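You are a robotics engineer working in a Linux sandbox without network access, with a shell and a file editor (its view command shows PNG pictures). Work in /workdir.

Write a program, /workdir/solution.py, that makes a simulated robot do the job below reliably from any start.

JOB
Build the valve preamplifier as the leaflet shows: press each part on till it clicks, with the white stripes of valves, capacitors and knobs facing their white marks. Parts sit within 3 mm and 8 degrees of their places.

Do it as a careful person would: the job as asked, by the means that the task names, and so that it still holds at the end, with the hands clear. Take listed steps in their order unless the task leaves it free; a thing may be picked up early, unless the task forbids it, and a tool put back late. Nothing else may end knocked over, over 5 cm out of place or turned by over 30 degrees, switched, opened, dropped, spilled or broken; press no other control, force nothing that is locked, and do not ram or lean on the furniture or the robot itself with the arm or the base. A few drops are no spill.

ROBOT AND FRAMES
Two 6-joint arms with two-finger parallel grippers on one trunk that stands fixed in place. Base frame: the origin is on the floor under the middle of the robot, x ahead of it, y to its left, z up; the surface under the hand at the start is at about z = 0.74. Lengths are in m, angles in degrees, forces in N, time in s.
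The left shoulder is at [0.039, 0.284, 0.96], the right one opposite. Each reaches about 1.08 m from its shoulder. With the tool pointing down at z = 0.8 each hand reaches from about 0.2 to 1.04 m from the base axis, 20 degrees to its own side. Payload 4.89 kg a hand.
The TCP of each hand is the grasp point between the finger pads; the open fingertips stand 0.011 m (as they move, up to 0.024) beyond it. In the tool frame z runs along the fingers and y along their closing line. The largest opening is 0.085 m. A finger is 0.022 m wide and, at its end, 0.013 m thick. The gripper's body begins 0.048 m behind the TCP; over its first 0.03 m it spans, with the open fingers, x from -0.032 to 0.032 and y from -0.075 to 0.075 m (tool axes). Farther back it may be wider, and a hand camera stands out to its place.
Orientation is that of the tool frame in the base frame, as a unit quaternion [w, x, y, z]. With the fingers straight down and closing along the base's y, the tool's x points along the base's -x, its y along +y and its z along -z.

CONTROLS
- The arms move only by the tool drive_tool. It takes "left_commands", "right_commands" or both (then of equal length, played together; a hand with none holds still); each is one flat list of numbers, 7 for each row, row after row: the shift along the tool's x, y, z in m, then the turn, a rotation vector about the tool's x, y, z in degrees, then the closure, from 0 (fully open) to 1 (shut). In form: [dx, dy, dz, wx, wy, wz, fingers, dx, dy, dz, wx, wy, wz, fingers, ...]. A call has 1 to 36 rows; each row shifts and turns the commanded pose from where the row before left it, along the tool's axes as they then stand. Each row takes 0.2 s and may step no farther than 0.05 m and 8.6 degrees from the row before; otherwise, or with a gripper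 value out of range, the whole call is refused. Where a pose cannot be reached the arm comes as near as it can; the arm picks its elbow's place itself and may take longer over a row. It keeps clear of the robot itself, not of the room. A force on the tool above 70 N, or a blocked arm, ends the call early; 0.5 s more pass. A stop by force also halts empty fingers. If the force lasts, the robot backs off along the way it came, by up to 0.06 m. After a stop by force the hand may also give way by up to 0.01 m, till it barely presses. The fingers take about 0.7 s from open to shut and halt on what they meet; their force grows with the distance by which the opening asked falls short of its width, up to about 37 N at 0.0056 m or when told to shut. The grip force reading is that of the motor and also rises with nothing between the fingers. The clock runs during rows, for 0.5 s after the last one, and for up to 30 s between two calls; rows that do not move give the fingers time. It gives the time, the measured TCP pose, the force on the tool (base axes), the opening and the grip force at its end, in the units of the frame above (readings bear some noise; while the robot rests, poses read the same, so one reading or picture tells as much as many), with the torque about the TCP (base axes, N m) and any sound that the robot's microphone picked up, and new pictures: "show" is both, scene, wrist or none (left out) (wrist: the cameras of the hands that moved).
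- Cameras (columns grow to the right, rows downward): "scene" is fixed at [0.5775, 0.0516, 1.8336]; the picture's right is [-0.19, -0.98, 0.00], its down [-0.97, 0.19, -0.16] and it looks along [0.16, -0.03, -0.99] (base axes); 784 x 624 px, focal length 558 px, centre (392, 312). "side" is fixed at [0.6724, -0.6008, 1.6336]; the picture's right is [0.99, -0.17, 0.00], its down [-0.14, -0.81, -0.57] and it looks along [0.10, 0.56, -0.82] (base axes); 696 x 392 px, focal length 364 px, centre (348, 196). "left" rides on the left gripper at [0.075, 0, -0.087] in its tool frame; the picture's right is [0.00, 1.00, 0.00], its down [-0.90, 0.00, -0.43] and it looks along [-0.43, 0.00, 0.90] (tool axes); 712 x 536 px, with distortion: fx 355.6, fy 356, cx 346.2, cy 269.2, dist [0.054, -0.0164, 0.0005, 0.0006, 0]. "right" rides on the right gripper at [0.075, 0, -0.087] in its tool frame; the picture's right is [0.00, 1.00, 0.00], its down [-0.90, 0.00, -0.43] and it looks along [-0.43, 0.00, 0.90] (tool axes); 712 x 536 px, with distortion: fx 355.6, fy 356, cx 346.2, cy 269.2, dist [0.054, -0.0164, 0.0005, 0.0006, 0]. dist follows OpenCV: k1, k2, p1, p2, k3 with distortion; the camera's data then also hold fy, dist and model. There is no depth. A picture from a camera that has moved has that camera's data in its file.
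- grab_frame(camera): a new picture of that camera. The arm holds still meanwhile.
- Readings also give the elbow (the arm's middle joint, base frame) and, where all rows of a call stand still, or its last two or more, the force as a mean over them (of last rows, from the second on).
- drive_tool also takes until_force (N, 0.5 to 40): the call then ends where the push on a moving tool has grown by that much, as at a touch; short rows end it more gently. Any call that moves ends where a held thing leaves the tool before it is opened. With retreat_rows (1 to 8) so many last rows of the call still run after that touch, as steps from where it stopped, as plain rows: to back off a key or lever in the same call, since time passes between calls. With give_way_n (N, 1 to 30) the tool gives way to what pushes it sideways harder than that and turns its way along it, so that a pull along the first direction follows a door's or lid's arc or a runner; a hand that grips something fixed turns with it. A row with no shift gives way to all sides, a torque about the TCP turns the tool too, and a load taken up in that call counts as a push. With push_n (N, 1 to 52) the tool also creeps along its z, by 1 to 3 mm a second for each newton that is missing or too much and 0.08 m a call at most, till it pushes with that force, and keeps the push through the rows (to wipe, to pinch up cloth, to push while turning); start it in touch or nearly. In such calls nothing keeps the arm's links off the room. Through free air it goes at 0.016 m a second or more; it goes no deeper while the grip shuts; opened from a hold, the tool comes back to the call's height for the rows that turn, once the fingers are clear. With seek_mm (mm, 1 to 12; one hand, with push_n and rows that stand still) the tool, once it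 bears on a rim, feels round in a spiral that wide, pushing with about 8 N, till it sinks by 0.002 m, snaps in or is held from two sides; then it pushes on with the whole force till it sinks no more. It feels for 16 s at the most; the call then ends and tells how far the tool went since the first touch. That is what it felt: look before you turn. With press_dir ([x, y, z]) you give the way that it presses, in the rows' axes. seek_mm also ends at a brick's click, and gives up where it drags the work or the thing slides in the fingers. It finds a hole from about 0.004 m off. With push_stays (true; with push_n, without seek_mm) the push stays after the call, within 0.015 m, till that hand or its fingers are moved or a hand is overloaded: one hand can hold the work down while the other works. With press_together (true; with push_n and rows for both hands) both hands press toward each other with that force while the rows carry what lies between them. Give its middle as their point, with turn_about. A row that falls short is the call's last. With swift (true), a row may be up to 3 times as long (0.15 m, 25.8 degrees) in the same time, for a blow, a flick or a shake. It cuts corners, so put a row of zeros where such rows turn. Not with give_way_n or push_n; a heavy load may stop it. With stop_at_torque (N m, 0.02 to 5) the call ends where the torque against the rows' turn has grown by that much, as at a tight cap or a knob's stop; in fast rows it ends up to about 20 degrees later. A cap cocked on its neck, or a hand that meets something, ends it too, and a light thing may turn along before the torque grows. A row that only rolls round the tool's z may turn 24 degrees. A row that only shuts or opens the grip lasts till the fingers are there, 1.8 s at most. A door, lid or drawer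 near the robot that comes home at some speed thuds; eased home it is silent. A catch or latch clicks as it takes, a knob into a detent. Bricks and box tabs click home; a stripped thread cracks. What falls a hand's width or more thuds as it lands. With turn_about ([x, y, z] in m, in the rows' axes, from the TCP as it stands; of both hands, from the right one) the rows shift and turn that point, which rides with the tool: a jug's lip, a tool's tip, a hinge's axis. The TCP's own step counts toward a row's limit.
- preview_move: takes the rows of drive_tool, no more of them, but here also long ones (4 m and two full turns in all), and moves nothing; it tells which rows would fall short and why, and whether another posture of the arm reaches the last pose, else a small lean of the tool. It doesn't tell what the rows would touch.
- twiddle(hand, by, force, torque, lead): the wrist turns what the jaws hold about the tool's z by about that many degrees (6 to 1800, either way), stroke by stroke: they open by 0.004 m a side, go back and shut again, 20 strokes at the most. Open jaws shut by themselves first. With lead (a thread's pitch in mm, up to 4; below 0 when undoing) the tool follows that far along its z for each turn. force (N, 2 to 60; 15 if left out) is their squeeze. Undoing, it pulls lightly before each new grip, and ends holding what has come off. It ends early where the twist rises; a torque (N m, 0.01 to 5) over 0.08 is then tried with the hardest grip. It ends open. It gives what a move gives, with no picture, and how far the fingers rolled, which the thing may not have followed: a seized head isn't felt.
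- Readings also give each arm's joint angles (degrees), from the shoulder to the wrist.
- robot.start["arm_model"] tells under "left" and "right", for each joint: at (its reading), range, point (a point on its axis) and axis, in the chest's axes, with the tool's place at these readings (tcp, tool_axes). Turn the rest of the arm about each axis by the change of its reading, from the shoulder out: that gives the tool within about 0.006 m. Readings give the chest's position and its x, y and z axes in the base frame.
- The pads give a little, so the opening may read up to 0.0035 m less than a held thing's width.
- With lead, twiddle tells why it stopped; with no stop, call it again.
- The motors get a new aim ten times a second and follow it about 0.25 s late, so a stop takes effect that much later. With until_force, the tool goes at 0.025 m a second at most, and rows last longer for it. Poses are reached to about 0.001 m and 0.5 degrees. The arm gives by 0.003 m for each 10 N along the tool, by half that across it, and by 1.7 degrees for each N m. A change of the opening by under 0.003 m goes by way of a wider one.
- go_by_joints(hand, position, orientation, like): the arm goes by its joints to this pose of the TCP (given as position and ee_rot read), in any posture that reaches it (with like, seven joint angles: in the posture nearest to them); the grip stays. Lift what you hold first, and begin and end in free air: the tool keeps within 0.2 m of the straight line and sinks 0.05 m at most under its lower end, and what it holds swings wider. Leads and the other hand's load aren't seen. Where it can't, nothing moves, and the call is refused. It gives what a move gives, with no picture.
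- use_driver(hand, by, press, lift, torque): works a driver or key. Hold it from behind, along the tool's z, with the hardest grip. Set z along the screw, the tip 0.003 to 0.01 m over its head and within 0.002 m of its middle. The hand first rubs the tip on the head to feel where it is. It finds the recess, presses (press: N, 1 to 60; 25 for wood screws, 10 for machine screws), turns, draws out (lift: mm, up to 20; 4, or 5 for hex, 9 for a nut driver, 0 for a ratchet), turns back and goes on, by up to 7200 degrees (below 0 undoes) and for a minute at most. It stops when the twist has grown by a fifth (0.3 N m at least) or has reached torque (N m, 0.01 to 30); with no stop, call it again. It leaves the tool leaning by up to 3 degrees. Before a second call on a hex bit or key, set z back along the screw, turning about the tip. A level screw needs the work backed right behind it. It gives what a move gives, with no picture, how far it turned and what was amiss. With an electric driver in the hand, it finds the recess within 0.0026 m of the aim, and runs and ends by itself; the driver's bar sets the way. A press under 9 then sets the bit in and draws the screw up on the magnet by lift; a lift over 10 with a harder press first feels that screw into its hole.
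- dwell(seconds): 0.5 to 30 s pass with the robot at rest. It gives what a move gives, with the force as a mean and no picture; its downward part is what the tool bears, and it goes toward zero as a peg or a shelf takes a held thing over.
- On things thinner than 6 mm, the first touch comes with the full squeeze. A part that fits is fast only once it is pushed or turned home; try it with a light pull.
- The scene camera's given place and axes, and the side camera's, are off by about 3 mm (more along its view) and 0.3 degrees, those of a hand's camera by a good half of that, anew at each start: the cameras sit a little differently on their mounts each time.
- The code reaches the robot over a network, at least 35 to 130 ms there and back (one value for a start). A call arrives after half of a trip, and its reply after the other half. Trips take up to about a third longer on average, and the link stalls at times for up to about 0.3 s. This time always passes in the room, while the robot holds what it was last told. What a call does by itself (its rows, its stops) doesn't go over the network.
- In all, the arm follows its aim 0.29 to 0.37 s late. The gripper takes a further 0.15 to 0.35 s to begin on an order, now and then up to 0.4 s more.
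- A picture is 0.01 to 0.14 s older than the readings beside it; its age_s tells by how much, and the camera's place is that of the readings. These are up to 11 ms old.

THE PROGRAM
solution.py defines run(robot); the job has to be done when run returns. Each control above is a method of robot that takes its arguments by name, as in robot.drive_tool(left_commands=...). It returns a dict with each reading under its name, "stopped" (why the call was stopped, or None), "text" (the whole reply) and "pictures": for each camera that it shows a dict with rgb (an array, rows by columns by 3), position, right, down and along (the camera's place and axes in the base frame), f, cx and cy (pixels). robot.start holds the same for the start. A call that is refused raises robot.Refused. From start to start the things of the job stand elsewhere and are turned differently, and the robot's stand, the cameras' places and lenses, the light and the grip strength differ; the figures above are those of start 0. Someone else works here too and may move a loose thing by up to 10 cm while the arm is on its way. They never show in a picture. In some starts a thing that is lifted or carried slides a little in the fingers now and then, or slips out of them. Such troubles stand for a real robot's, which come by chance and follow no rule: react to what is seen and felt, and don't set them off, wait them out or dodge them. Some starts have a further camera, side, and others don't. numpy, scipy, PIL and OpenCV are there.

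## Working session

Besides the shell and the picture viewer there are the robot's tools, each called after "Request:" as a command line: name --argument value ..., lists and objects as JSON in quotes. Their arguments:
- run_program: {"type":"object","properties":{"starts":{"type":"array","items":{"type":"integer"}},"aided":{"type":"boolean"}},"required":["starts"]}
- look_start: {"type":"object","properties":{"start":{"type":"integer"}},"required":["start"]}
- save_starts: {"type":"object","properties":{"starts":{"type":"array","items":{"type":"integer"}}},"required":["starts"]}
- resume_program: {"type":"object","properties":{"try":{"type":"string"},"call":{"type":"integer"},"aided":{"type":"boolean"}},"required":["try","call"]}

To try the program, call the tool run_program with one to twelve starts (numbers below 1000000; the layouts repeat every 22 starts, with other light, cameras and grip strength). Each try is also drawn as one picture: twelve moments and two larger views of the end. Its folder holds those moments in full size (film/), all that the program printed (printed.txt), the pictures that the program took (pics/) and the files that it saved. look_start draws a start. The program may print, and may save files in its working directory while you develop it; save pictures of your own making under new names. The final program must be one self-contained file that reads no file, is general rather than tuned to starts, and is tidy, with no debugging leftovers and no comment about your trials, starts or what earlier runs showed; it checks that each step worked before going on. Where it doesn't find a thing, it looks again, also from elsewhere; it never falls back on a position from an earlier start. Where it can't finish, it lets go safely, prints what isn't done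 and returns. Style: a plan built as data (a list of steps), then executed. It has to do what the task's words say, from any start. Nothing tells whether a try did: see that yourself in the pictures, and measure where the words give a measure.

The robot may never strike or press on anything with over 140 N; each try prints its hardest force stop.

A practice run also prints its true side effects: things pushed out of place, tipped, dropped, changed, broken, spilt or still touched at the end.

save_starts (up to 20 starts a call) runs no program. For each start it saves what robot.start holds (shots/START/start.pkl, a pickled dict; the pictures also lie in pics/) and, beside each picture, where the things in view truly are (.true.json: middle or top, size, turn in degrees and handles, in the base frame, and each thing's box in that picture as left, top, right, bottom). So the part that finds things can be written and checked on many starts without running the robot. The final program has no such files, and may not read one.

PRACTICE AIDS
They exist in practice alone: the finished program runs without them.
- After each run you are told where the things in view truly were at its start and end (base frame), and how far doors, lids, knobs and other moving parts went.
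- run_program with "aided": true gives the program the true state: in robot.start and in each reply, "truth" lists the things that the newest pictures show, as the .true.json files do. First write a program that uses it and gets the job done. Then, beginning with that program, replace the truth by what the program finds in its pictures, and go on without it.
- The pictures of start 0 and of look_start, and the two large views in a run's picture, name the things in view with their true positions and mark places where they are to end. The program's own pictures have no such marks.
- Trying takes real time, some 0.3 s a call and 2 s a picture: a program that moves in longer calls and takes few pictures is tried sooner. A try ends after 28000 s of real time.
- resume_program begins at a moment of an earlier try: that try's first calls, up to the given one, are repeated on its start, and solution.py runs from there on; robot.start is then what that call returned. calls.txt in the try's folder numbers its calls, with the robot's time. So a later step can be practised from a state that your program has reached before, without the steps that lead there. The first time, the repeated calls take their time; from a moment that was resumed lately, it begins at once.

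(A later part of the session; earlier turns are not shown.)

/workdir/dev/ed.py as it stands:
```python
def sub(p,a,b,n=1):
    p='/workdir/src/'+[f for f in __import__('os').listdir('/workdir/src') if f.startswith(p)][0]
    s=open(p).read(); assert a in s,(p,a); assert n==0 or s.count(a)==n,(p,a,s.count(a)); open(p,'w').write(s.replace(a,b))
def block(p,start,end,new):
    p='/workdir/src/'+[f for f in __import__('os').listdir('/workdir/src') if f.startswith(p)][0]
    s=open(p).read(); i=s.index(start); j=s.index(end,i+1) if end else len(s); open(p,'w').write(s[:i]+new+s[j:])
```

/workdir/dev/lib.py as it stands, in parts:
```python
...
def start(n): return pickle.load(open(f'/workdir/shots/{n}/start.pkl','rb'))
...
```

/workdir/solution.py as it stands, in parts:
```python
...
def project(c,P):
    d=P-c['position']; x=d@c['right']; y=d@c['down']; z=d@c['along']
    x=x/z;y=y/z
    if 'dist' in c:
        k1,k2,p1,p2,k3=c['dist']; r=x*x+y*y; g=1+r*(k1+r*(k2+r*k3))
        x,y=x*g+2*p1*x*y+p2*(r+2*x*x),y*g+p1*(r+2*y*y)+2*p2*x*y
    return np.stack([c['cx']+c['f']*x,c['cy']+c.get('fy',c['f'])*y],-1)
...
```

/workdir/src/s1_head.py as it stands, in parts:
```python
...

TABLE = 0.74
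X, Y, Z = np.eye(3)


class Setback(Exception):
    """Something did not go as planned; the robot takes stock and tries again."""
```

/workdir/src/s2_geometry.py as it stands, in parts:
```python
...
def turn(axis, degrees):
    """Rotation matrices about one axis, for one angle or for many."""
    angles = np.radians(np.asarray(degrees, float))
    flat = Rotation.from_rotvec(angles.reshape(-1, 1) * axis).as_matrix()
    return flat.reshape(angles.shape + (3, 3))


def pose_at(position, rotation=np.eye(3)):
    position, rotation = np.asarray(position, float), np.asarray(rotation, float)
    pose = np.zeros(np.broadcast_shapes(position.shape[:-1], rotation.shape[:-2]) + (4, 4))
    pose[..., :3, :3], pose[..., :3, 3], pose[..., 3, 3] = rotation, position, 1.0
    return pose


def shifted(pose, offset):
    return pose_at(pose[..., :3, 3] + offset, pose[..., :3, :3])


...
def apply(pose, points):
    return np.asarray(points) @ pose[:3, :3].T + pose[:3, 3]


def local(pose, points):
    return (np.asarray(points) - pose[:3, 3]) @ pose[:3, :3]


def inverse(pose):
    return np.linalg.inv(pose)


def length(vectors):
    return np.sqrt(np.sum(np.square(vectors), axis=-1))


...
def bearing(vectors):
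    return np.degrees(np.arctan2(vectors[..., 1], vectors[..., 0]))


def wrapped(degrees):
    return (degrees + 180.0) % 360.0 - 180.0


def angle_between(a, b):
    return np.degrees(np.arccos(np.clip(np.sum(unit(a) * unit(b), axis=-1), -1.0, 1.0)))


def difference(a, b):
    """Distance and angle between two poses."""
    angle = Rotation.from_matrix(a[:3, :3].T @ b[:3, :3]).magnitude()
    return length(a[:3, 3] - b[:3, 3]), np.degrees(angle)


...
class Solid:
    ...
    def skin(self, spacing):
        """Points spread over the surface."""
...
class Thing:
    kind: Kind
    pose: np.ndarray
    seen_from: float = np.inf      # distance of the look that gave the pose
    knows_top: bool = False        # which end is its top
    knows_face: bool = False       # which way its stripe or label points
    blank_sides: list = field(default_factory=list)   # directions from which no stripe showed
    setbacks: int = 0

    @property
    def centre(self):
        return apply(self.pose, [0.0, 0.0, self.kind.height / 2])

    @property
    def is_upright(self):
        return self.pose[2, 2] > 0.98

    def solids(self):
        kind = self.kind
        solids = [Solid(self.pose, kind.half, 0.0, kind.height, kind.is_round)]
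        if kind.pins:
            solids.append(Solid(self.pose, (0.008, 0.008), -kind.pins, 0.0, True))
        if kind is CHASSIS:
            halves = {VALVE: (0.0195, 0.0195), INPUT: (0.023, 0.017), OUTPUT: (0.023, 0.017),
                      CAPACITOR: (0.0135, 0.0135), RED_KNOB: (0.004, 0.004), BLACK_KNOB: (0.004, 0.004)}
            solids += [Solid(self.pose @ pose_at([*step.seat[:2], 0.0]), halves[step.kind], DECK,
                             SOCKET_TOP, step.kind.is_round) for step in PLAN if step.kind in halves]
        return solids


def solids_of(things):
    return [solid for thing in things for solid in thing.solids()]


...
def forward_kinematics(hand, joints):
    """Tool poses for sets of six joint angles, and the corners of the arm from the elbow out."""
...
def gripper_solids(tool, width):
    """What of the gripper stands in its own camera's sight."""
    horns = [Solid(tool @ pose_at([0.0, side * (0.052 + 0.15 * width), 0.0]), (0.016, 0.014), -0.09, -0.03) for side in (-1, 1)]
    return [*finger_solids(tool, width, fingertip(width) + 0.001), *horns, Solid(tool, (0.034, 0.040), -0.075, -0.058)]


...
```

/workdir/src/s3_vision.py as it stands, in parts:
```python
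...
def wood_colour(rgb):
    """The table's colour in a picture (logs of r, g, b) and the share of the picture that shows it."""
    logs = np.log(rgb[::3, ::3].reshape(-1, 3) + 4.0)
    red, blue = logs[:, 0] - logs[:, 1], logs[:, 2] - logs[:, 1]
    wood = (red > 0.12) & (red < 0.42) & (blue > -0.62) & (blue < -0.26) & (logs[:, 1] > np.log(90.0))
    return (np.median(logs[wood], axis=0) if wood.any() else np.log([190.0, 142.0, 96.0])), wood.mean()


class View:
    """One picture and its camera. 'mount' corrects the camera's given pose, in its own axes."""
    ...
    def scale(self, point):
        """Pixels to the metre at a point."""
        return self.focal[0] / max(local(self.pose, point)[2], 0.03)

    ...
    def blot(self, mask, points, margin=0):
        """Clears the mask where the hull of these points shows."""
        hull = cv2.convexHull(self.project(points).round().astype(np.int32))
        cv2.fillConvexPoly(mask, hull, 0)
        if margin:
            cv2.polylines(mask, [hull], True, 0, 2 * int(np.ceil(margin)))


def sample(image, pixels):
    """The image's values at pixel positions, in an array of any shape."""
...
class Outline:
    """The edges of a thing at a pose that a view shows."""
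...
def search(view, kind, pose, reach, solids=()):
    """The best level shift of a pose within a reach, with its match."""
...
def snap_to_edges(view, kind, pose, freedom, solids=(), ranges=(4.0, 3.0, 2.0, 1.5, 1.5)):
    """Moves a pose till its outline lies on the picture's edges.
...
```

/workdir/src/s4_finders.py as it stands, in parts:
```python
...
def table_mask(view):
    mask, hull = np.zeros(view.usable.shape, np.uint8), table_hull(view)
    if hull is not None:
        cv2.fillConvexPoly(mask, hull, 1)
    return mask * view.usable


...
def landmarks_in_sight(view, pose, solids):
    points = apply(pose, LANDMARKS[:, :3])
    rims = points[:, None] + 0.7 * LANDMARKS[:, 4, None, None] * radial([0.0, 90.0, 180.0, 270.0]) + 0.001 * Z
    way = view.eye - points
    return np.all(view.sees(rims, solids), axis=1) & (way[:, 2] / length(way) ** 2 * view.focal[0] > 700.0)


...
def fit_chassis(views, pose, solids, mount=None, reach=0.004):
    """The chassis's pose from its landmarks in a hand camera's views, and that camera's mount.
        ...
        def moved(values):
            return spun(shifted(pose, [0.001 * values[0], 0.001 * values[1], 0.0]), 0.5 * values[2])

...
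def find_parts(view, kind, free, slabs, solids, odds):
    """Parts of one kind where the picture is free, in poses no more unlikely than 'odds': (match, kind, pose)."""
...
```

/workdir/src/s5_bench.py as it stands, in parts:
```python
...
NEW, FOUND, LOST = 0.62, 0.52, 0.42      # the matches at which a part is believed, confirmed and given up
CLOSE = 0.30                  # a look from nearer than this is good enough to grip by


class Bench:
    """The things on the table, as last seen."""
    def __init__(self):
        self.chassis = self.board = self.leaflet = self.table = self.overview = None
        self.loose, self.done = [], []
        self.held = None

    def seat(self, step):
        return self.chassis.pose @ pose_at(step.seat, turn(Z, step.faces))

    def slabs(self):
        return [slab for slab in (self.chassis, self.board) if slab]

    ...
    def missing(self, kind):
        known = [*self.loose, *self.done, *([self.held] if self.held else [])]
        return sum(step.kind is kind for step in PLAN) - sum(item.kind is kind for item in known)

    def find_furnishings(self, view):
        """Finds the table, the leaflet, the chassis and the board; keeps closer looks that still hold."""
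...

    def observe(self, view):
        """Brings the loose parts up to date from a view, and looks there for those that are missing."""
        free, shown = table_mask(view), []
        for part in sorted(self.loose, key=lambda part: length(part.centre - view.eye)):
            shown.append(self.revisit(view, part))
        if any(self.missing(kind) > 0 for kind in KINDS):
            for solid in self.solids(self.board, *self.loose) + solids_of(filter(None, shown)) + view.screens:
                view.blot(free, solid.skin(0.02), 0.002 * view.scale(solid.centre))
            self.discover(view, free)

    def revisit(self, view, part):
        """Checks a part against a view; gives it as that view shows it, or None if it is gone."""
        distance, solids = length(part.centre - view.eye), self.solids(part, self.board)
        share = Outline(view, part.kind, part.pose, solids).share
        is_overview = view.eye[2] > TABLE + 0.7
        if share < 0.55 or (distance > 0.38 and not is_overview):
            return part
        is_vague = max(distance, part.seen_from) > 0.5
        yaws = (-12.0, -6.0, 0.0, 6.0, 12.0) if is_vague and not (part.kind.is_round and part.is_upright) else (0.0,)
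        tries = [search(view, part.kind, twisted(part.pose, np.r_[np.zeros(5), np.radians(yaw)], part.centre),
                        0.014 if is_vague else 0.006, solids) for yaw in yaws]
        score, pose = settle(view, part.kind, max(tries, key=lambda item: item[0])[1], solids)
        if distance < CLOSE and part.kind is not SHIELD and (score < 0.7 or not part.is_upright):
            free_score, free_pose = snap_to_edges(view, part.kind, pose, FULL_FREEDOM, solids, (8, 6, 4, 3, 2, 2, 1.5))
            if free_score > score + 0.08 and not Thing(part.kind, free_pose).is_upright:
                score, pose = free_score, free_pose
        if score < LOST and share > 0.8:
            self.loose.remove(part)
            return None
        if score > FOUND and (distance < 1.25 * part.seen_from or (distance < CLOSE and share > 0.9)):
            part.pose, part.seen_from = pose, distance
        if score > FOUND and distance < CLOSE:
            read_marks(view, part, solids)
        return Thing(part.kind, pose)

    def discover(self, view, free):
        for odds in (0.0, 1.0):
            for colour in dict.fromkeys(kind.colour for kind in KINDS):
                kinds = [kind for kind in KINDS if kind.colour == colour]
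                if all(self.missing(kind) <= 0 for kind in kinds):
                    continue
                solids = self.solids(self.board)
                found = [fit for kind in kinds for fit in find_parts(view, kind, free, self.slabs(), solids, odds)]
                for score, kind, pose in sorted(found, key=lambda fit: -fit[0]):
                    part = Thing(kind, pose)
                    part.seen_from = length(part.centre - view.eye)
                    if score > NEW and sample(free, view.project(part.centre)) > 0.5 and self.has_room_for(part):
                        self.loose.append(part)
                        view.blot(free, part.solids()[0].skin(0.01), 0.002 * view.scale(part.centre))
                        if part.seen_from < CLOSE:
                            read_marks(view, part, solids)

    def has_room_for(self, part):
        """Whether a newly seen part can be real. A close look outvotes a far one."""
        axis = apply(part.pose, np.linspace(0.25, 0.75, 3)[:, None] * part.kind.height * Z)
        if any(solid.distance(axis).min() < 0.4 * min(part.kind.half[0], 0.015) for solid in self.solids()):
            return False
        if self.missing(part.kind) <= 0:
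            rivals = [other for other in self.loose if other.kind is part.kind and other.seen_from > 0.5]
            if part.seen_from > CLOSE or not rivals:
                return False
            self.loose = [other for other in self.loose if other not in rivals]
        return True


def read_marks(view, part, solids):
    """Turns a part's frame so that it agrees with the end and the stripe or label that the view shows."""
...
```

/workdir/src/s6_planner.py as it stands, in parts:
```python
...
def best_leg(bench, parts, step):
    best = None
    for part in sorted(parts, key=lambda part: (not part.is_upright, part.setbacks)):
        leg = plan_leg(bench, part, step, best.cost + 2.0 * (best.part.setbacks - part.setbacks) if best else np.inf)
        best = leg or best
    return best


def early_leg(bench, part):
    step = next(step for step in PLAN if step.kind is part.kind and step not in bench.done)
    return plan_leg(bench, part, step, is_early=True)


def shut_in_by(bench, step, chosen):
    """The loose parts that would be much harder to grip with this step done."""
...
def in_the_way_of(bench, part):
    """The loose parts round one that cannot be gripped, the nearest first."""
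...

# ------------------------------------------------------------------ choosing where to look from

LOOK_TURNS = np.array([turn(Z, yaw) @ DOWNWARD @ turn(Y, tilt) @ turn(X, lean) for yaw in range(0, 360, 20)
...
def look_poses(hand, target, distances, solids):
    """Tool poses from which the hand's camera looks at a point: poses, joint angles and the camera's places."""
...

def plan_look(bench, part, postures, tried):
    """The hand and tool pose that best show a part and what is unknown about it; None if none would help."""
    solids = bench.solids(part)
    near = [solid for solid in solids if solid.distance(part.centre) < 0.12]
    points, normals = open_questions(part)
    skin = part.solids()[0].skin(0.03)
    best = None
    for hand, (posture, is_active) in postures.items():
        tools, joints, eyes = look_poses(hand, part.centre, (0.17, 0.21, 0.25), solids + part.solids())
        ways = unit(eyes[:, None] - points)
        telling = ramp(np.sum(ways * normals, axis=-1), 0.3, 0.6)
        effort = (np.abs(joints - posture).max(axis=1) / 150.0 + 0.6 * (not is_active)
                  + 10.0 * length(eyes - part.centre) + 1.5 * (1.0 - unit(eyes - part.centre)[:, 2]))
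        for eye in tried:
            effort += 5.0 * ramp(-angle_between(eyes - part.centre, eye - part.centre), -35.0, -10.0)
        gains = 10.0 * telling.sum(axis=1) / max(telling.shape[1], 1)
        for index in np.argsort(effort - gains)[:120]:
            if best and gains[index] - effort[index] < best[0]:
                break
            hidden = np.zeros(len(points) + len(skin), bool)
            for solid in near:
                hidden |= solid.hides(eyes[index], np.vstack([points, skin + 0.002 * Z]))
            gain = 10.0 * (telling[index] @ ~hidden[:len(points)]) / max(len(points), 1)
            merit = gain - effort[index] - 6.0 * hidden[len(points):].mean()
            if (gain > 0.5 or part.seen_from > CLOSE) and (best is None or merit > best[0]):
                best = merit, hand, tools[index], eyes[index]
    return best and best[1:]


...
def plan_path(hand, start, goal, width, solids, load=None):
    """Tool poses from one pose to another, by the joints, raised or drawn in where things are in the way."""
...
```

```bash
cd /workdir; cat > src/s7_arm.py <<'E'
# ------------------------------------------------------------------ driving an arm

STRIDE, SWIVEL, MOST_ROWS = 0.046, 8.0, 36       # the most that a row shifts and turns, and rows to a call
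TOUCH = 4.0                                      # the force at which a guarded move ends


def paced(effort):
    """Shares of a way, one for each row, that begin and end gently; 'effort' is its length in full rows."""
    count = int(np.ceil(effort)) + 2
    speeds = np.minimum(np.minimum(np.arange(count) + 1, count - np.arange(count)), 3)
    return np.cumsum(speeds) / speeds.sum()


def between(start, goal, shares):
    """Poses on the straight way from one pose to another."""
    twist = Rotation.from_matrix(start[:3, :3].T @ goal[:3, :3]).as_rotvec()
    return pose_at(start[:3, 3] + shares[:, None] * (goal[:3, 3] - start[:3, 3]),
                   start[:3, :3] @ Rotation.from_rotvec(shares[:, None] * twist).as_matrix())


def effort_of(start, goal):
    return np.max(np.array(difference(start, goal)) / (STRIDE, SWIVEL))


class Arm:
    """One arm with its gripper and its camera."""

    def __init__(self, robot, hand):
        self.robot, self.hand = robot, hand
        self.mount = self.wood = None          # what is known of its camera
        self.part = self.load = None           # what it holds, and that part's pose in the tool's frame
        self.has_clicked = False
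        self.read(robot.start)
        self.opening = self.width

    def read(self, reply):
        w, x, y, z = reply[f'{self.hand}_ee_rot']
        self.pose = pose_at(reply[f'{self.hand}_position'], Rotation.from_quat([x, y, z, w]).as_matrix())
        self.joints = np.delete(reply[f'{self.hand}_joint angles'], 2)
        self.width, self.force = reply[f'{self.hand}_width'], np.array(reply[f'{self.hand}_contact_force'])
        self.has_clicked |= any(sound in str(reply.get('heard')) for sound in ('snap', 'click'))

    def follow(self, poses, **options):
        """Drives the tool through the poses, a row to each; tells whether it went all the way."""
        steps = inverse(np.array([self.pose, *poses[:-1]])) @ poses
        closure = np.clip(1.0 - self.opening / FULL_OPENING, 0.0, 1.0)
        rows = np.c_[steps[:, :3, 3], Rotation.from_matrix(steps[:, :3, :3]).as_rotvec(degrees=True), np.full(len(steps), closure)]
        for first in range(0, len(rows), MOST_ROWS):
            reply = self.robot.drive_tool(**{f'{self.hand}_commands': rows[first:first + MOST_ROWS].ravel().tolist()}, **options)
            self.read(reply)
            if reply['stopped']:
                return False
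        return True

    def glide(self, goal, **options):
        """Moves the tool straight to a pose; tells whether it went all the way."""
        return self.follow(between(self.pose, goal, paced(effort_of(self.pose, goal))), **options)

    def feel_down(self, goal, force=TOUCH):
        """Moves slowly to a pose, or till the tool touches something; tells how far above the pose it ends."""
        count = int(np.ceil(max(2.0 * effort_of(self.pose, goal), 1.0)))
        self.follow(between(self.pose, goal, np.arange(1, count + 1) / count), until_force=force)
        return self.pose[2, 3] - goal[2, 3]

    def settle(self, goal):
        """Takes out what is left of a move's error."""
        for _ in range(3):
            if np.all(np.array(difference(self.pose, goal)) < (0.0009, 0.6)):
                break
            self.follow([goal])

    def travel(self, goal, solids):
        """Moves through free air, round the solids."""
        load = self.part and np.vstack([solid.skin(0.02) for solid in Thing(self.part.kind, self.load).solids()])
        path = plan_path(self.hand, self.pose, goal, max(self.width, self.opening), solids, load)
        tools = forward_kinematics(self.hand, path)[0]
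        efforts = np.cumsum([0.0] + [effort_of(*pair) + 1e-6 for pair in zip(tools, tools[1:])])
        joints = np.stack([np.interp(paced(efforts[-1]) * efforts[-1], efforts, column) for column in path.T], axis=1)
        has_arrived = self.follow([*forward_kinematics(self.hand, joints)[0], goal])
        if not has_arrived or np.any(np.array(difference(self.pose, goal)) > (0.008, 3.0)):
            raise Setback(f'the {self.hand} arm was stopped on its way')

    def set_opening(self, opening):
        self.opening = opening
        self.follow([self.pose])

    def is_holding(self, width):
        return -0.0045 < self.width - width < 0.003

    def push_home(self, force):
        """Presses straight down; where the part bears on a rim, the hand feels round for the hole."""
        self.follow([self.pose], push_n=force, seek_mm=5.0, press_dir=(-self.pose[2, :3]).tolist())

    def look(self):
        picture = self.robot.grab_frame(camera=self.hand)['pictures'][self.hand]
        wood, share = wood_colour(picture['rgb'])
        if share > 0.1 or self.wood is None:
            self.wood = wood
        view = View(picture, np.zeros(6) if self.mount is None else self.mount, self.wood)
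        view.screens = gripper_solids(self.pose, self.width)
        return view
E
cat > src/s8_builder.py <<'E'
# ------------------------------------------------------------------ doing the job

ATTEMPTS, MOST_LEGS, MOST_LOOKS = 5, 9, 3
PARKING = {hand: pose_at([0.42, 0.42 * side, 1.03], turn(Z, 180.0) @ DOWNWARD) for hand, side in SIDES.items()}
SWEEP = [(x, y) for row, y in enumerate(np.linspace(0.5, -0.6, 6)) for x in (0.70, 0.95)[::(-1) ** row]]


class Builder:
    """Carries out the plan."""

    def __init__(self, robot):
        self.robot, self.bench = robot, Bench()
        self.arms = {hand: Arm(robot, hand) for hand in SIDES}
        self.scene_mount = np.zeros(6)

    def build(self, plan):
        if self.persist(self.prepare):
            for step in plan:
                if step.after in ('', *(done.name for done in self.bench.done)):
                    self.persist(self.fit, step)
        self.persist(self.park)
        left = [step.name for step in plan if step not in self.bench.done]
        print('Not done: ' + ', '.join(left) if left else 'The preamplifier is built.')

    def persist(self, task, *arguments):
        """Does a task; after a setback it lets go, takes stock and tries again. Tells whether it worked."""
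        for attempt in range(ATTEMPTS + 1):
            try:
                if attempt:
                    self.let_go()
                    self.survey()
                if attempt < ATTEMPTS:
                    task(*arguments)
                    return True
            except (Setback, self.robot.Refused) as trouble:
                print(f'Setback: {trouble}')
        return False

    # -------------------------------------------------------------- moving about

    def park(self, but=None):
        for hand, arm in self.arms.items():
            if hand != but and difference(arm.pose, PARKING[hand])[0] > 0.02:
                arm.travel(PARKING[hand], self.bench.solids())

    def go(self, hand, tool, opening=None):
        """Brings a hand to a pose, with the other one out of the way."""
        self.park(but=hand)
        arm = self.arms[hand]
        arm.opening = arm.opening if opening is None else opening
        arm.travel(tool, self.bench.solids())
        return arm

    # -------------------------------------------------------------- looking

    def prepare(self):
        self.survey()
        if not self.bench.chassis:
            raise Setback('the chassis is not in sight')
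        for hand in ('right', 'left'):
            if self.arms[hand].mount is None:
                self.calibrate(hand)
        for part in sorted(self.bench.loose, key=lambda part: -part.centre[1]):
            self.inspect(part)

    def survey(self):
        """Looks at the whole table from above, with the arms out of the way."""
        self.park()
        view = View(self.robot.grab_frame(camera='scene')['pictures']['scene'], self.scene_mount)
        self.bench.find_furnishings(view)
        if self.bench.chassis:
            self.bench.observe(view, is_thorough=True)

    def calibrate(self, hand):
        """Works out how a hand's camera sits on its mount, and where the chassis is, from three looks at it."""
        bench, views = self.bench, []
        tools, joints, eyes = look_poses(hand, bench.chassis.pose[:3, 3] + DECK * Z, (0.22,), bench.solids())
        slants = angle_between(eyes - bench.chassis.centre, Z)
        for roll in np.array([-110.0, 0.0, 110.0]) * SIDES[hand]:
            tool = tools[np.argmin(np.abs(joints[:, 5] - roll) + 2.0 * np.abs(slants - 22.0) + 0.3 * np.abs(joints[:, 4] - 90.0))]
            views.append(self.go(hand, tool, FULL_OPENING).look())
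        pose, mount = fit_chassis(views, bench.chassis.pose, bench.solids(bench.chassis), reach=0.016)
        if pose is None:
            raise Setback('the print on the chassis is not where it should be')
        self.arms[hand].mount = mount
        if bench.chassis.seen_from > CLOSE:
            error = pose[:3, 3] - bench.chassis.pose[:3, 3]
            self.scene_mount[:3] += error @ bench.overview.pose[:3, :3]
            for thing in (bench.board, bench.leaflet, *bench.loose):
                if thing and thing.seen_from > 0.5:
                    thing.pose = shifted(thing.pose, error)
        bench.chassis.pose, bench.chassis.seen_from = pose, 0.22
        for view in views:
            bench.observe(view)

    def inspect(self, part):
        """Looks at a part from close by till its place, its top and its stripe are known, or no look helps."""
        while part in self.bench.loose and len(part.looks) < MOST_LOOKS and not part.is_known:
            postures = {hand: (arm.joints, difference(arm.pose, PARKING[hand])[0] > 0.02) for hand, arm in self.arms.items()}
            look = plan_look(self.bench, part, postures)
            if not look:
                break
            hand, tool, eye = look
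            part.looks.append(eye)
            self.bench.observe(self.go(hand, tool, FULL_OPENING).look())

    def find(self, kind):
        """The loose parts of a kind, each seen from close by; searches the table where there is none."""
        for place in (None, None, *SWEEP):
            while True:
                parts = [part for part in self.bench.loose if part.kind is kind]
                for part in parts:
                    self.inspect(part)
                if parts == [part for part in self.bench.loose if part.kind is kind]:
                    break
            if parts:
                return parts
            if place:
                self.search_at(np.array([*place, TABLE]))
            else:
                self.survey()
        raise Setback(f'no {kind.name} is in sight')

    def search_at(self, place):
        hand = 'left' if place[1] > 0.0 else 'right'
        tools, joints, eyes = look_poses(hand, place, (0.30,), self.bench.solids())
        if len(tools):
            tool = tools[np.argmin(angle_between(eyes - place, Z) + 0.2 * np.abs(joints[:, 5]))]
            self.bench.observe(self.go(hand, tool, FULL_OPENING).look(), is_thorough=True)

    # -------------------------------------------------------------- handling the parts

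    def fit(self, step):
        """Brings a part to its seat, in as many carries as that takes."""
        for _ in range(MOST_LEGS):
            leg = choose_leg(self.bench, self.find(step.kind), step)
            try:
                if self.pick(leg):
                    self.deliver(leg, step)
            except Setback:
                leg.part.setbacks += 1
                raise
            if step in self.bench.done:
                return
        raise Setback(f'{step.name} takes too many carries')

    def pick(self, leg):
        """Grips the leg's part and lifts it; tells False where a last look shows that things have moved."""
        bench, part = self.bench, leg.part
        planned = {thing: thing.pose for thing in bench.loose if length(thing.centre - part.centre) < 0.15}
        arm = self.go(leg.hand, shifted(part.pose @ leg.grip.tool, HOVER * Z), leg.grip.width + SLACK)
        bench.observe(arm.look())
        near = {thing for thing in bench.loose if length(thing.centre - part.centre) < 0.12}
        if part not in near or not near <= set(planned) or np.any(np.array(difference(planned[part], part.pose)) > (0.004, 8.0)):
            return False
        tool = part.pose @ leg.grip.tool
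        arm.glide(shifted(tool, HOVER * Z))
        if arm.feel_down(tool) > 0.003:
            raise Setback(f'the fingers met something on the way down to the {part.kind.name}')
        arm.settle(tool)
        arm.set_opening(0.0)
        if not arm.is_holding(leg.grip.width):
            arm.set_opening(leg.grip.width + SLACK)
            part.forget()
            raise Setback(f'the fingers did not close on the {part.kind.name}')
        arm.part, arm.load = part, pose_at(local(arm.pose, tool[:3, 3]) * [1.0, 0.0, 1.0]) @ inverse(leg.grip.tool)
        arm.grip, bench.held = leg.grip, part
        bench.loose.remove(part)
        arm.first_sight = sight_in_hand(arm.look(), arm)
        arm.glide(shifted(arm.pose, HOVER * Z))
        return True

    def deliver(self, leg, step):
        bench, arm = self.bench, self.arms[leg.hand]
        self.check_hold(arm)
        self.go(leg.hand, shifted(leg.goal @ inverse(arm.load), HOVER * Z))
        self.check_hold(arm)
        view = arm.look()
        sight_in_hand(view, arm)
        view.screens += Thing(arm.part.kind, arm.pose @ arm.load).solids()
        base = bench.chassis if leg.is_last else bench.board if leg.goal[2, 3] > TABLE + BOARD.height - 0.001 and leg.goal[2, 2] > 0.9 else None
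        before = base and base.pose
        bench.observe(view)
        if leg.is_last:
            self.locate_chassis(view, arm)
        goal = base.pose @ inverse(before) @ leg.goal if base else leg.goal
        if leg.is_last:
            self.press(arm, goal, step)
        else:
            self.set_down(arm, goal)

    def check_hold(self, arm):
        if not arm.is_holding(arm.grip.width):
            raise Setback(f'the {arm.part.kind.name} has left the fingers')

    def locate_chassis(self, view, arm):
        chassis = self.bench.chassis
        solids = self.bench.solids(chassis)
        pose = fit_chassis([view], chassis.pose, solids, arm.mount, 0.004 if chassis.seen_from < CLOSE else 0.016)[0]
        if pose is not None:
            chassis.pose, chassis.seen_from = pose, 0.22
        elif chassis.seen_from > CLOSE or landmarks_in_sight(view, chassis.pose, solids).sum() > 12:
            chassis.seen_from = np.inf
            raise Setback('the chassis is not where it was')

    def press(self, arm, seat, step):
        """Presses the held part on till it clicks."""
        home = seat @ inverse(arm.load)
        mouth = shifted(home, (step.kind.entry + 0.003) * Z)
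        arm.glide(shifted(home, HOVER * Z))
        arm.has_clicked = False
        if arm.feel_down(mouth) < 0.002:
            arm.settle(mouth)
            arm.feel_down(shifted(home, -0.003 * Z))
        if arm.pose[2, 3] > mouth[2, 3] + 0.008:
            raise Setback(f'something is in the way of {step.name}')
        for force in (18.0, 26.0):
            if not arm.has_clicked:
                arm.push_home(force)
        if not arm.has_clicked:
            raise Setback(f'{step.name} did not click')
        self.bench.done.append(step)
        self.release(arm)

    def set_down(self, arm, goal):
        part, tool = arm.part, goal @ inverse(arm.load)
        arm.glide(shifted(tool, HOVER * Z))
        if arm.feel_down(shifted(tool, 0.015 * Z)) < 0.002:
            arm.settle(shifted(tool, 0.015 * Z))
        if arm.feel_down(shifted(tool, -0.004 * Z), 3.0) > 0.009:
            raise Setback(f'the {part.kind.name} does not come to rest')
        part.pose = shifted(goal, (arm.pose[:3, 3] - tool[:3, 3]) * [1.0, 1.0, 0.0])
        part.looks, part.blank_sides = [], []
        self.bench.loose.append(part)
        self.release(arm)

    def release(self, arm):
        arm.set_opening(arm.grip.width + SLACK)
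        arm.part = self.bench.held = None
        arm.glide(shifted(arm.pose, HOVER * Z))

    def let_go(self):
        """Frees the hands after a setback: a part that is still held goes back to where it came from."""
        for arm in self.arms.values():
            if arm.pose[2, 3] < TABLE + 0.17:
                arm.glide(shifted(arm.pose, HOVER * Z))
            if arm.part and arm.is_holding(arm.grip.width):
                self.go(arm.hand, shifted(arm.part.pose @ inverse(arm.load), HOVER * Z))
                self.set_down(arm, arm.part.pose)
            elif arm.part:
                arm.part = self.bench.held = None
                arm.set_opening(FULL_OPENING)


def sight_in_hand(view, arm):
    """The held part's pose in the tool's frame as a view shows it, and how well it matches."""
    freedom = np.zeros((6, 3))
    freedom[:3, :2], freedom[3:, 2] = 0.004 * arm.pose[:3, [0, 2]], 0.1 * arm.pose[:3, 1]
    score, pose = snap_to_edges(view, arm.part.kind, arm.pose @ arm.load, freedom, (), (10, 8, 6, 4, 3, 2, 1.5))
    return score, inverse(arm.pose) @ pose


def run(robot):
    Builder(robot).build(PLAN)
E
python3 - <<'E'
import sys; sys.path.insert(0,'dev')
from ed import *
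sub('s2',"""    setbacks: int = 0
""","""    looks: list = field(default_factory=list)         # places from which it was inspected
    setbacks: int = 0
""")
sub('s2',"""    def solids(self):
        kind = self.kind
""","""    @property
    def is_known(self):
        return self.seen_from < CLOSE and self.knows_top and self.knows_face

    def forget(self):
        \"\"\"Doubts all but its rough place.\"\"\"
        self.seen_from, self.knows_top, self.knows_face, self.blank_sides, self.looks = np.inf, False, False, [], []

    def solids(self):
        kind = self.kind
""")
sub('s1',"""TABLE = 0.74
""","""TABLE = 0.74
CLOSE = 0.30               # a look from nearer than this is good enough to grip by
""")
sub('s5',"""CLOSE = 0.30                  # a look from nearer than this is good enough to grip by
""","")
sub('s5',"self.loose, self.done = [], []","self.loose, self.done, self.phantoms = [], [], []")
block('s5',"    def observe(self","    def revisit(self",'''    def observe(self, view, is_thorough=False):
        """Brings the loose parts up to date from a view, and looks there for those that are missing.

        A thorough look also considers parts that have fallen over.
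        """
        self.revisit_board(view)
        free = table_mask(view)
        shown = [self.revisit(view, part) for part in sorted(self.loose, key=lambda part: length(part.centre - view.eye))]
        if any(self.missing(kind) > 0 for kind in KINDS):
            for solid in self.solids(self.board, *self.loose) + solids_of(filter(None, shown)) + view.screens:
                view.blot(free, solid.skin(0.02), 0.002 * view.scale(solid.centre))
            for odds in (0.0, 1.0)[:1 + is_thorough]:
                self.discover(view, free, odds)

    def revisit_board(self, view):
        board = self.board
        if board and length(board.centre - view.eye) < min(1.25 * board.seen_from, 0.40):
            solids = self.solids(board)
            if Outline(view, BOARD, board.pose, solids).share > 0.5:
                pose = search(view, BOARD, board.pose, 0.010, solids)[1]
                score, pose = snap_to_edges(view, BOARD, pose, LEVEL_FREEDOM, solids, (6.0, 4.0, 3.0, 2.0, 1.5))
                if score > FOUND:
                    board.pose, board.seen_from = pose, length(board.centre - view.eye)

''')
sub('s5',"""            self.loose.remove(part)
            return None
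""","""            self.loose.remove(part)
            if part.seen_from > 0.5 and not is_overview:
                self.phantoms.append(part)
            return None
""")
block('s5',"    def discover(self","    def has_room_for",'''    def discover(self, view, free, odds):
        for colour in dict.fromkeys(kind.colour for kind in KINDS):
            kinds = [kind for kind in KINDS if kind.colour == colour]
            if all(self.missing(kind) <= 0 for kind in kinds):
                continue
            solids = self.solids(self.board)
            found = [fit for kind in kinds for fit in find_parts(view, kind, free, self.slabs(), solids, odds)]
            for score, kind, pose in sorted(found, key=lambda fit: -fit[0]):
                part = Thing(kind, pose)
                part.seen_from = length(part.centre - view.eye)
                if score > NEW and sample(free, view.project(part.centre)) > 0.5 and self.has_room_for(part):
                    self.loose.append(part)
                    view.blot(free, part.solids()[0].skin(0.01), 0.002 * view.scale(part.centre))
                    if part.seen_from < CLOSE:
                        read_marks(view, part, solids)

''')
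sub('s5',"""        if self.missing(part.kind) <= 0:
            rivals""","""        if part.seen_from > 0.5 and any(old.kind is part.kind and length(old.centre - part.centre) < 0.01 for old in self.phantoms):
            return False
        if self.missing(part.kind) <= 0:
            rivals""")
sub('s6',"def plan_look(bench, part, postures, tried):","def plan_look(bench, part, postures):")
sub('s6',"for eye in tried:","for eye in part.looks:")
sub('s6',"""# ------------------------------------------------------------------ choosing where to look from
""",'''def choose_leg(bench, parts, step):
    """The next carry for a step: one of these parts, or first a part that is or would be in the way."""
    leg = best_leg(bench, parts, step)
    if leg is None:
        others = (other for part in parts for other in in_the_way_of(bench, part))
    else:
        others = shut_in_by(bench, step, leg.part) if leg.is_last else ()
    leg = next(filter(None, (early_leg(bench, other) for other in others)), leg)
    if leg is None:
        raise Setback(f'no grip brings a {step.kind.name} to its seat')
    return leg


# ------------------------------------------------------------------ choosing where to look from
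''')
E
cat > dev/debug.py <<'E'
# ---- development logger (never part of the final program)
import pickle as _pk, time as _tm, traceback as _tb
_LOG=[]; _T0=_tm.time(); _ST={'n':0,'clock':0,'truth':[],'b':None,'pic':None,'tsim':0.}
_NM={'valve':'valve','shield':'valve shield','green transformer':'transformer','yellow transformer':'transformer','capacitor':'capacitor','black knob':'large knob','red knob':'small knob'}
def _r(a,k=1000,d=1): return (np.asarray(a)*k).round(d).tolist()
def _p(*a): print('%3d %5.0f'%(_ST['n'],_ST['clock']),*a)
def _snap(b):
    f=lambda t: t and dict(kind=t.kind.name,pose=t.pose.copy(),seen_from=t.seen_from,knows_top=t.knows_top,knows_face=t.knows_face,blank_sides=list(t.blank_sides),looks=list(t.looks),setbacks=t.setbacks)
    return dict(chassis=f(b.chassis),board=f(b.board),leaflet=f(b.leaflet),held=f(b.held),loose=[f(t) for t in b.loose],done=[s.name for s in b.done],table=b.table)
def _err(kind,pose):
    c=apply(pose,[0,0,(kind.height-kind.pins)/2]); T=[t for t in _ST['truth'] if t['name']==_NM[kind.name]]
    if not T: return ''
    t=min(T,key=lambda t:length(c-t['centre']))
    if length(c-t['centre'])>.04: return 'notruth'
    return 'err%s yaw%.0f tilt%.0f/%.0f'%(_r(c-t['centre'],1000,0),wrapped(bearing(pose[:3,0])-t['yaw']-(90 if 'knob' in kind.name else -90)),angle_between(pose[:3,2],Z),t['tilt'])
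class _Robot:
    def __init__(s,r): s.r=r; s.start=r.start; s.Refused=r.Refused
    def drive_tool(s,**k):
        t=_tm.time(); x=s.r.drive_tool(**k); _ST['tsim']+=_tm.time()-t; _ST['n']+=1; _ST['clock']=x['clock']; h='left' if 'left_commands' in k else 'right'
        if x['stopped'] or x.get('heard') or 'push_n' in k:
            _p('   ',h[0],'push' if 'push_n' in k else '',(x['stopped'] or '').split(':',1)[-1].split(';')[0][:90],x.get('heard') or '','F',x[h+'_contact_force'],'w',x[h+'_width'],*[l.split(':')[1] for l in x['text'].split('\n') if 'since the first touch' in l])
        return x
    def grab_frame(s,camera):
        t=_tm.time(); x=s.r.grab_frame(camera=camera); _ST['tsim']+=_tm.time()-t; _ST['n']+=1; _ST['truth']=x.get('truth') or []
        B=_ST['b']; a=B.arms.get(camera)
        _LOG.append(dict(n=_ST['n'],camera=camera,meta={k:v for k,v in x['pictures'][camera].items() if k!='rgb'},truth=_ST['truth'],bench=_snap(B.bench),by=[f.name for f in _tb.extract_stack()[-4:-1]],
            arm=a and dict(pose=a.pose,width=a.width,mount=a.mount,wood=a.wood,load=a.load if a.part else None),scene_mount=B.scene_mount.copy()))
        return x
def _wrap(owner,name,before=None,after=None):
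    f=owner[name] if isinstance(owner,dict) else getattr(owner,name)
    def g(*a,**k):
        c=before and before(*a,**k); out=f(*a,**k)
        if after: after(out,c,*a,**k)
        return out
    owner.__setitem__(name,g) if isinstance(owner,dict) else setattr(owner,name,g)
def _d(t): return '%s%s%s'%(t.kind.name,_r(t.centre,1,3),'' if t.is_upright else 'L')
def _obs(out,old,b,view,**k):
    ch=['-'+_d(t) for t in old if t not in b.loose]+['+'+_d(t) for t in b.loose if t not in old]
    if ch: _p('  seen',*(ch if len(ch)<8 else [len(ch),'missing',[k.name for k in KINDS if b.missing(k)>0]]))
_wrap(Bench,'observe',lambda b,*a,**k:list(b.loose),_obs)
_wrap(Builder,'calibrate',None,lambda o,c,B,h:_p('calib',h,_r(B.arms[h].mount),_r(B.bench.chassis.pose[:2,3],1,4),round(float(bearing(B.bench.chassis.pose[:3,0])),2)))
_wrap(Builder,'prepare',None,lambda o,c,B:_p('prepared; unknown:',[(_d(t),round(t.seen_from,2),t.knows_top,t.knows_face) for t in B.bench.loose if not t.is_known],'real %.0f'%(_tm.time()-_T0)))
_wrap(globals(),'choose_leg',None,lambda l,c,b,p,s:_p(s.name+':',_d(l.part),l.hand,'tilt %.0f'%angle_between(l.grip.tool[:3,2],-Z),'h %.0f'%(1000*l.grip.tool[2,3]),'w %.0f'%(1000*l.grip.width),'seat' if l.is_last else 'to %s%s'%(_r(l.goal[:3,3],1,3),'' if l.goal[2,2]>.9 else 'L'),'cost %.1f'%l.cost))
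def _sih(out,c,view,arm):
    d=out[1]@inverse(arm.load); m=apply(arm.load,[0,0,arm.part.kind.height/2])
    _p('   inhand %.2f'%out[0],_r(apply(d,m)-m),'%.1f'%Rotation.from_matrix(d[:3,:3]).as_rotvec(degrees=True)[1],'w',arm.width,_err(arm.part.kind,arm.pose@arm.load))
_wrap(globals(),'sight_in_hand',None,_sih)
def _loc(o,c,B,view,arm):
    p=B.bench.chassis.pose; _p('   chassis',_r(p[:2,3]-c[:2,3]),'%.2f'%wrapped(bearing(p[:3,0])-bearing(c[:3,0])),'n',landmarks_in_sight(view,p,B.bench.solids(B.bench.chassis)).sum())
_wrap(Builder,'locate_chassis',lambda B,*a:B.bench.chassis.pose,_loc)
_wrap(Builder,'release',lambda B,arm:_p('   release',_r((arm.pose@arm.load)[:3,3]-(B.bench.seat(B.bench.done[-1]) if arm.part not in B.bench.loose else arm.part.pose)[:3,3]),'F',arm.force.tolist()))
def run(robot):
    B=_ST['b']=Builder(_Robot(robot))
    try: B.build(PLAN[_FIRST:_LAST])
    except Exception: print(_tb.format_exc()[-1500:])
    print('real %.0f in robot calls %.0f pictures %d'%(_tm.time()-_T0,_ST['tsim'],len(_LOG)))
    _pk.dump(_LOG,open('log.pkl','wb'))
E
cat > dev/build.py <<'E'
import glob,sys
text='\n\n'.join(open(f).read().strip('\n')+'\n' for f in sorted(glob.glob('/workdir/src/s*.py')))
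if len(sys.argv)>1:
    text+='\n\n_FIRST,_LAST=%s,%s\n'%tuple((sys.argv[2:]+['0','14'][len(sys.argv)-2:])[:2])+open('/workdir/dev/debug.py').read()
open('/workdir/solution.py','w').write(text); compile(text,'solution.py','exec'); print(text.count('\n'),'lines')
E
python3 dev/build.py debug; python3 -m pyflakes solution.py 2>&1 | head
```

```text
1894 lines
python3.13: No module named pyflakes
```

Request:
run_program --starts '[0]' --aided true

```text
start 0: the program ran to its end; ended at 1727 s after 551 calls; force stops 0; side effects: va valve0 on the floor; va shield0 on the floor; picture: runs/008_start0/film.png
truly, at the start (base frame, m): preamp chassis middle [0.809, -0.052, 0.774], turned -90.0 degrees; valve middle [0.658, 0.089, 0.78], turned 4.0 degrees; valve shield middle [0.959, -0.129, 0.774], turned 29.0 degrees; valve middle [0.627, 0.238, 0.78], turned -76.0 degrees; valve shield middle [0.821, -0.421, 0.774], turned 77.0 degrees; valve middle [0.987, 0.022, 0.78], turned 98.0 degrees; valve shield middle [0.793, -0.284, 0.774], turned -43.0 degrees; transformer middle [0.822, 0.392, 0.774], turned -134.0 degrees; transformer middle [1.016, 0.273, 0.774], turned -116.0 degrees; capacitor middle [0.801, 0.341, 0.754], turned 106.0 degrees; capacitor middle [0.771, 0.254, 0.771], turned -61.0 degrees; large knob middle [0.957, -0.233, 0.75], turned 116.0 degrees; small knob middle [0.686, 0.012, 0.75], turned 82.0 degrees; small knob middle [0.7, -0.357, 0.75], turned 82.0 degrees; large knob middle [0.641, -0.173, 0.75], turned 81.0 degrees; valve board middle [0.805, 0.217, 0.748], turned -91.0 degrees
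truly, at the end (base frame, m): preamp chassis middle [0.808, -0.052, 0.774], turned -90.0 degrees; valve middle [0.394, 0.078, 0.015], turned -112.0 degrees; valve shield middle [0.273, -0.626, 0.022], turned -42.0 degrees; valve middle [0.86, -0.052, 0.838], turned -90.0 degrees; valve shield middle [0.821, -0.404, 0.774], turned 104.0 degrees; valve middle [0.861, 0.006, 0.838], turned -91.0 degrees; valve shield middle [0.86, -0.052, 0.828], turned 2.0 degrees; transformer middle [0.861, 0.066, 0.832], turned 90.0 degrees; transformer middle [0.859, -0.17, 0.832], turned -90.0 degrees; capacitor middle [0.801, 0.339, 0.753], turned 106.0 degrees; capacitor middle [0.805, 0.036, 0.824], turned -90.0 degrees; large knob middle [0.752, -0.163, 0.807], turned -91.0 degrees; small knob middle [0.752, -0.091, 0.807], turned -91.0 degrees; small knob middle [0.753, -0.011, 0.807], turned -95.0 degrees; large knob middle [0.753, 0.061, 0.807], turned -90.0 degrees
red knob[0.7, -0.358, 0.75] right tilt 0 h 32 w 26 seat cost 0.6
489  1573    inhand 0.96 [-1.1, 0.0, 1.1] -0.9 w 0.0261 err[-0.0, 0.0, -1.0] yaw2 tilt0/0
492  1581    inhand 0.95 [-1.6, 0.0, 2.7] -1.0 w 0.0256 err[0.0, -0.0, -1.0] yaw4 tilt0/0
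492  1581    chassis [1.9, 1.1] -1.05 n 41
495  1589     r   the force on the tool changed by as much as was asked  F [-0.2, 0.4, 0.4] w 0.0256
496  1593     r push  it sank and bears again, or is held from two sides snap F [-0.3, 0.8, 2.4] w 0.0256  [0.0, 0.0004, -0.0008]
496  1593    release [-0.1, 0.6, -1.1] F [-0.3, 0.8, 2.4]
498  1596 knob TREBLE: red knob[0.687, 0.011, 0.75] right tilt 0 h 32 w 26 seat cost 0.6
504  1610    inhand 0.77 [-4.4, 0.0, 4.4] 1.8 w 0.0262 err[-0.0, 0.0, -1.0] yaw0 tilt0/0
507  1618    inhand 0.95 [-2.0, -0.0, 1.2] 5.1 w 0.0262 err[-0.0, -0.0, 0.0] yaw-0 tilt0/0
507  1618    chassis [-0.1, -0.4] 0.04 n 42
511  1627     r   the force on the tool changed by as much as was asked  F [-0.4, 0.3, -0.3] w 0.0262
512  1629     r push  it sank and bears again, or is held from two sides snap F [0.0, 0.5, 2.5] w 0.0262  [-0.0002, 0.0001, -0.0105]
512  1629    release [-0.5, 0.9, -0.8] F [0.0, 0.5, 2.5]
516  1636 knob GAIN: black knob[0.642, -0.174, 0.75] left tilt 0 h 32 w 34 seat cost 0.6
524  1657    inhand 0.64 [-1.7, -0.0, 0.7] 3.3 w 0.0335 err[1.0, -0.0, -1.0] yaw0 tilt0/0
527  1666    inhand 0.70 [-2.2, -0.0, -0.8] -9.5 w 0.0335 err[-1.0, 1.0, -1.0] yaw-0 tilt0/1
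527  1666    chassis [1.3, -0.0] -0.04 n 30
530  1674     l   the force on the tool changed by as much as was asked  F [0.1, -1.2, 0.2] w 0.0335
531  1679     l push  it sank and bears again, or is held from two sides snap F [0.3, -0.3, 2.1] w 0.0335  [-0.0026, 0.0008, -0.0128]
531  1679    release [-2.1, 1.2, -0.8] F [0.3, -0.3, 2.1]
533  1682 knob LEVEL: black knob[0.958, -0.233, 0.75] right tilt 15 h 31 w 34 seat cost 0.8
541  1701    inhand 0.67 [-0.4, 0.0, 0.9] -0.0 w 0.0338 err[-0.0, -1.0, -1.0] yaw1 tilt0/0
544  1708    inhand 0.80 [-0.3, 0.0, 1.6] -0.7 w 0.0338 err[1.0, 1.0, -0.0] yaw2 tilt0/1
544  1708    chassis [-1.4, 0.2] 0.05 n 10
547  1716     r   the force on the tool changed by as much as was asked  F [0.3, 0.3, 0.9] w 0.0338
548  1720     r push  it sank and bears again, or is held from two sides snap F [-0.1, -0.4, 1.5] w 0.0338  [0.0004, 0.0002, -0.0009]
548  1720    release [-0.2, 1.5, -0.8] F [-0.1, -0.4, 1.5]
Not done: valve V3, shield V1, shield V3, right capacitor
real 1956 in robot calls 1414 pictures 160
```

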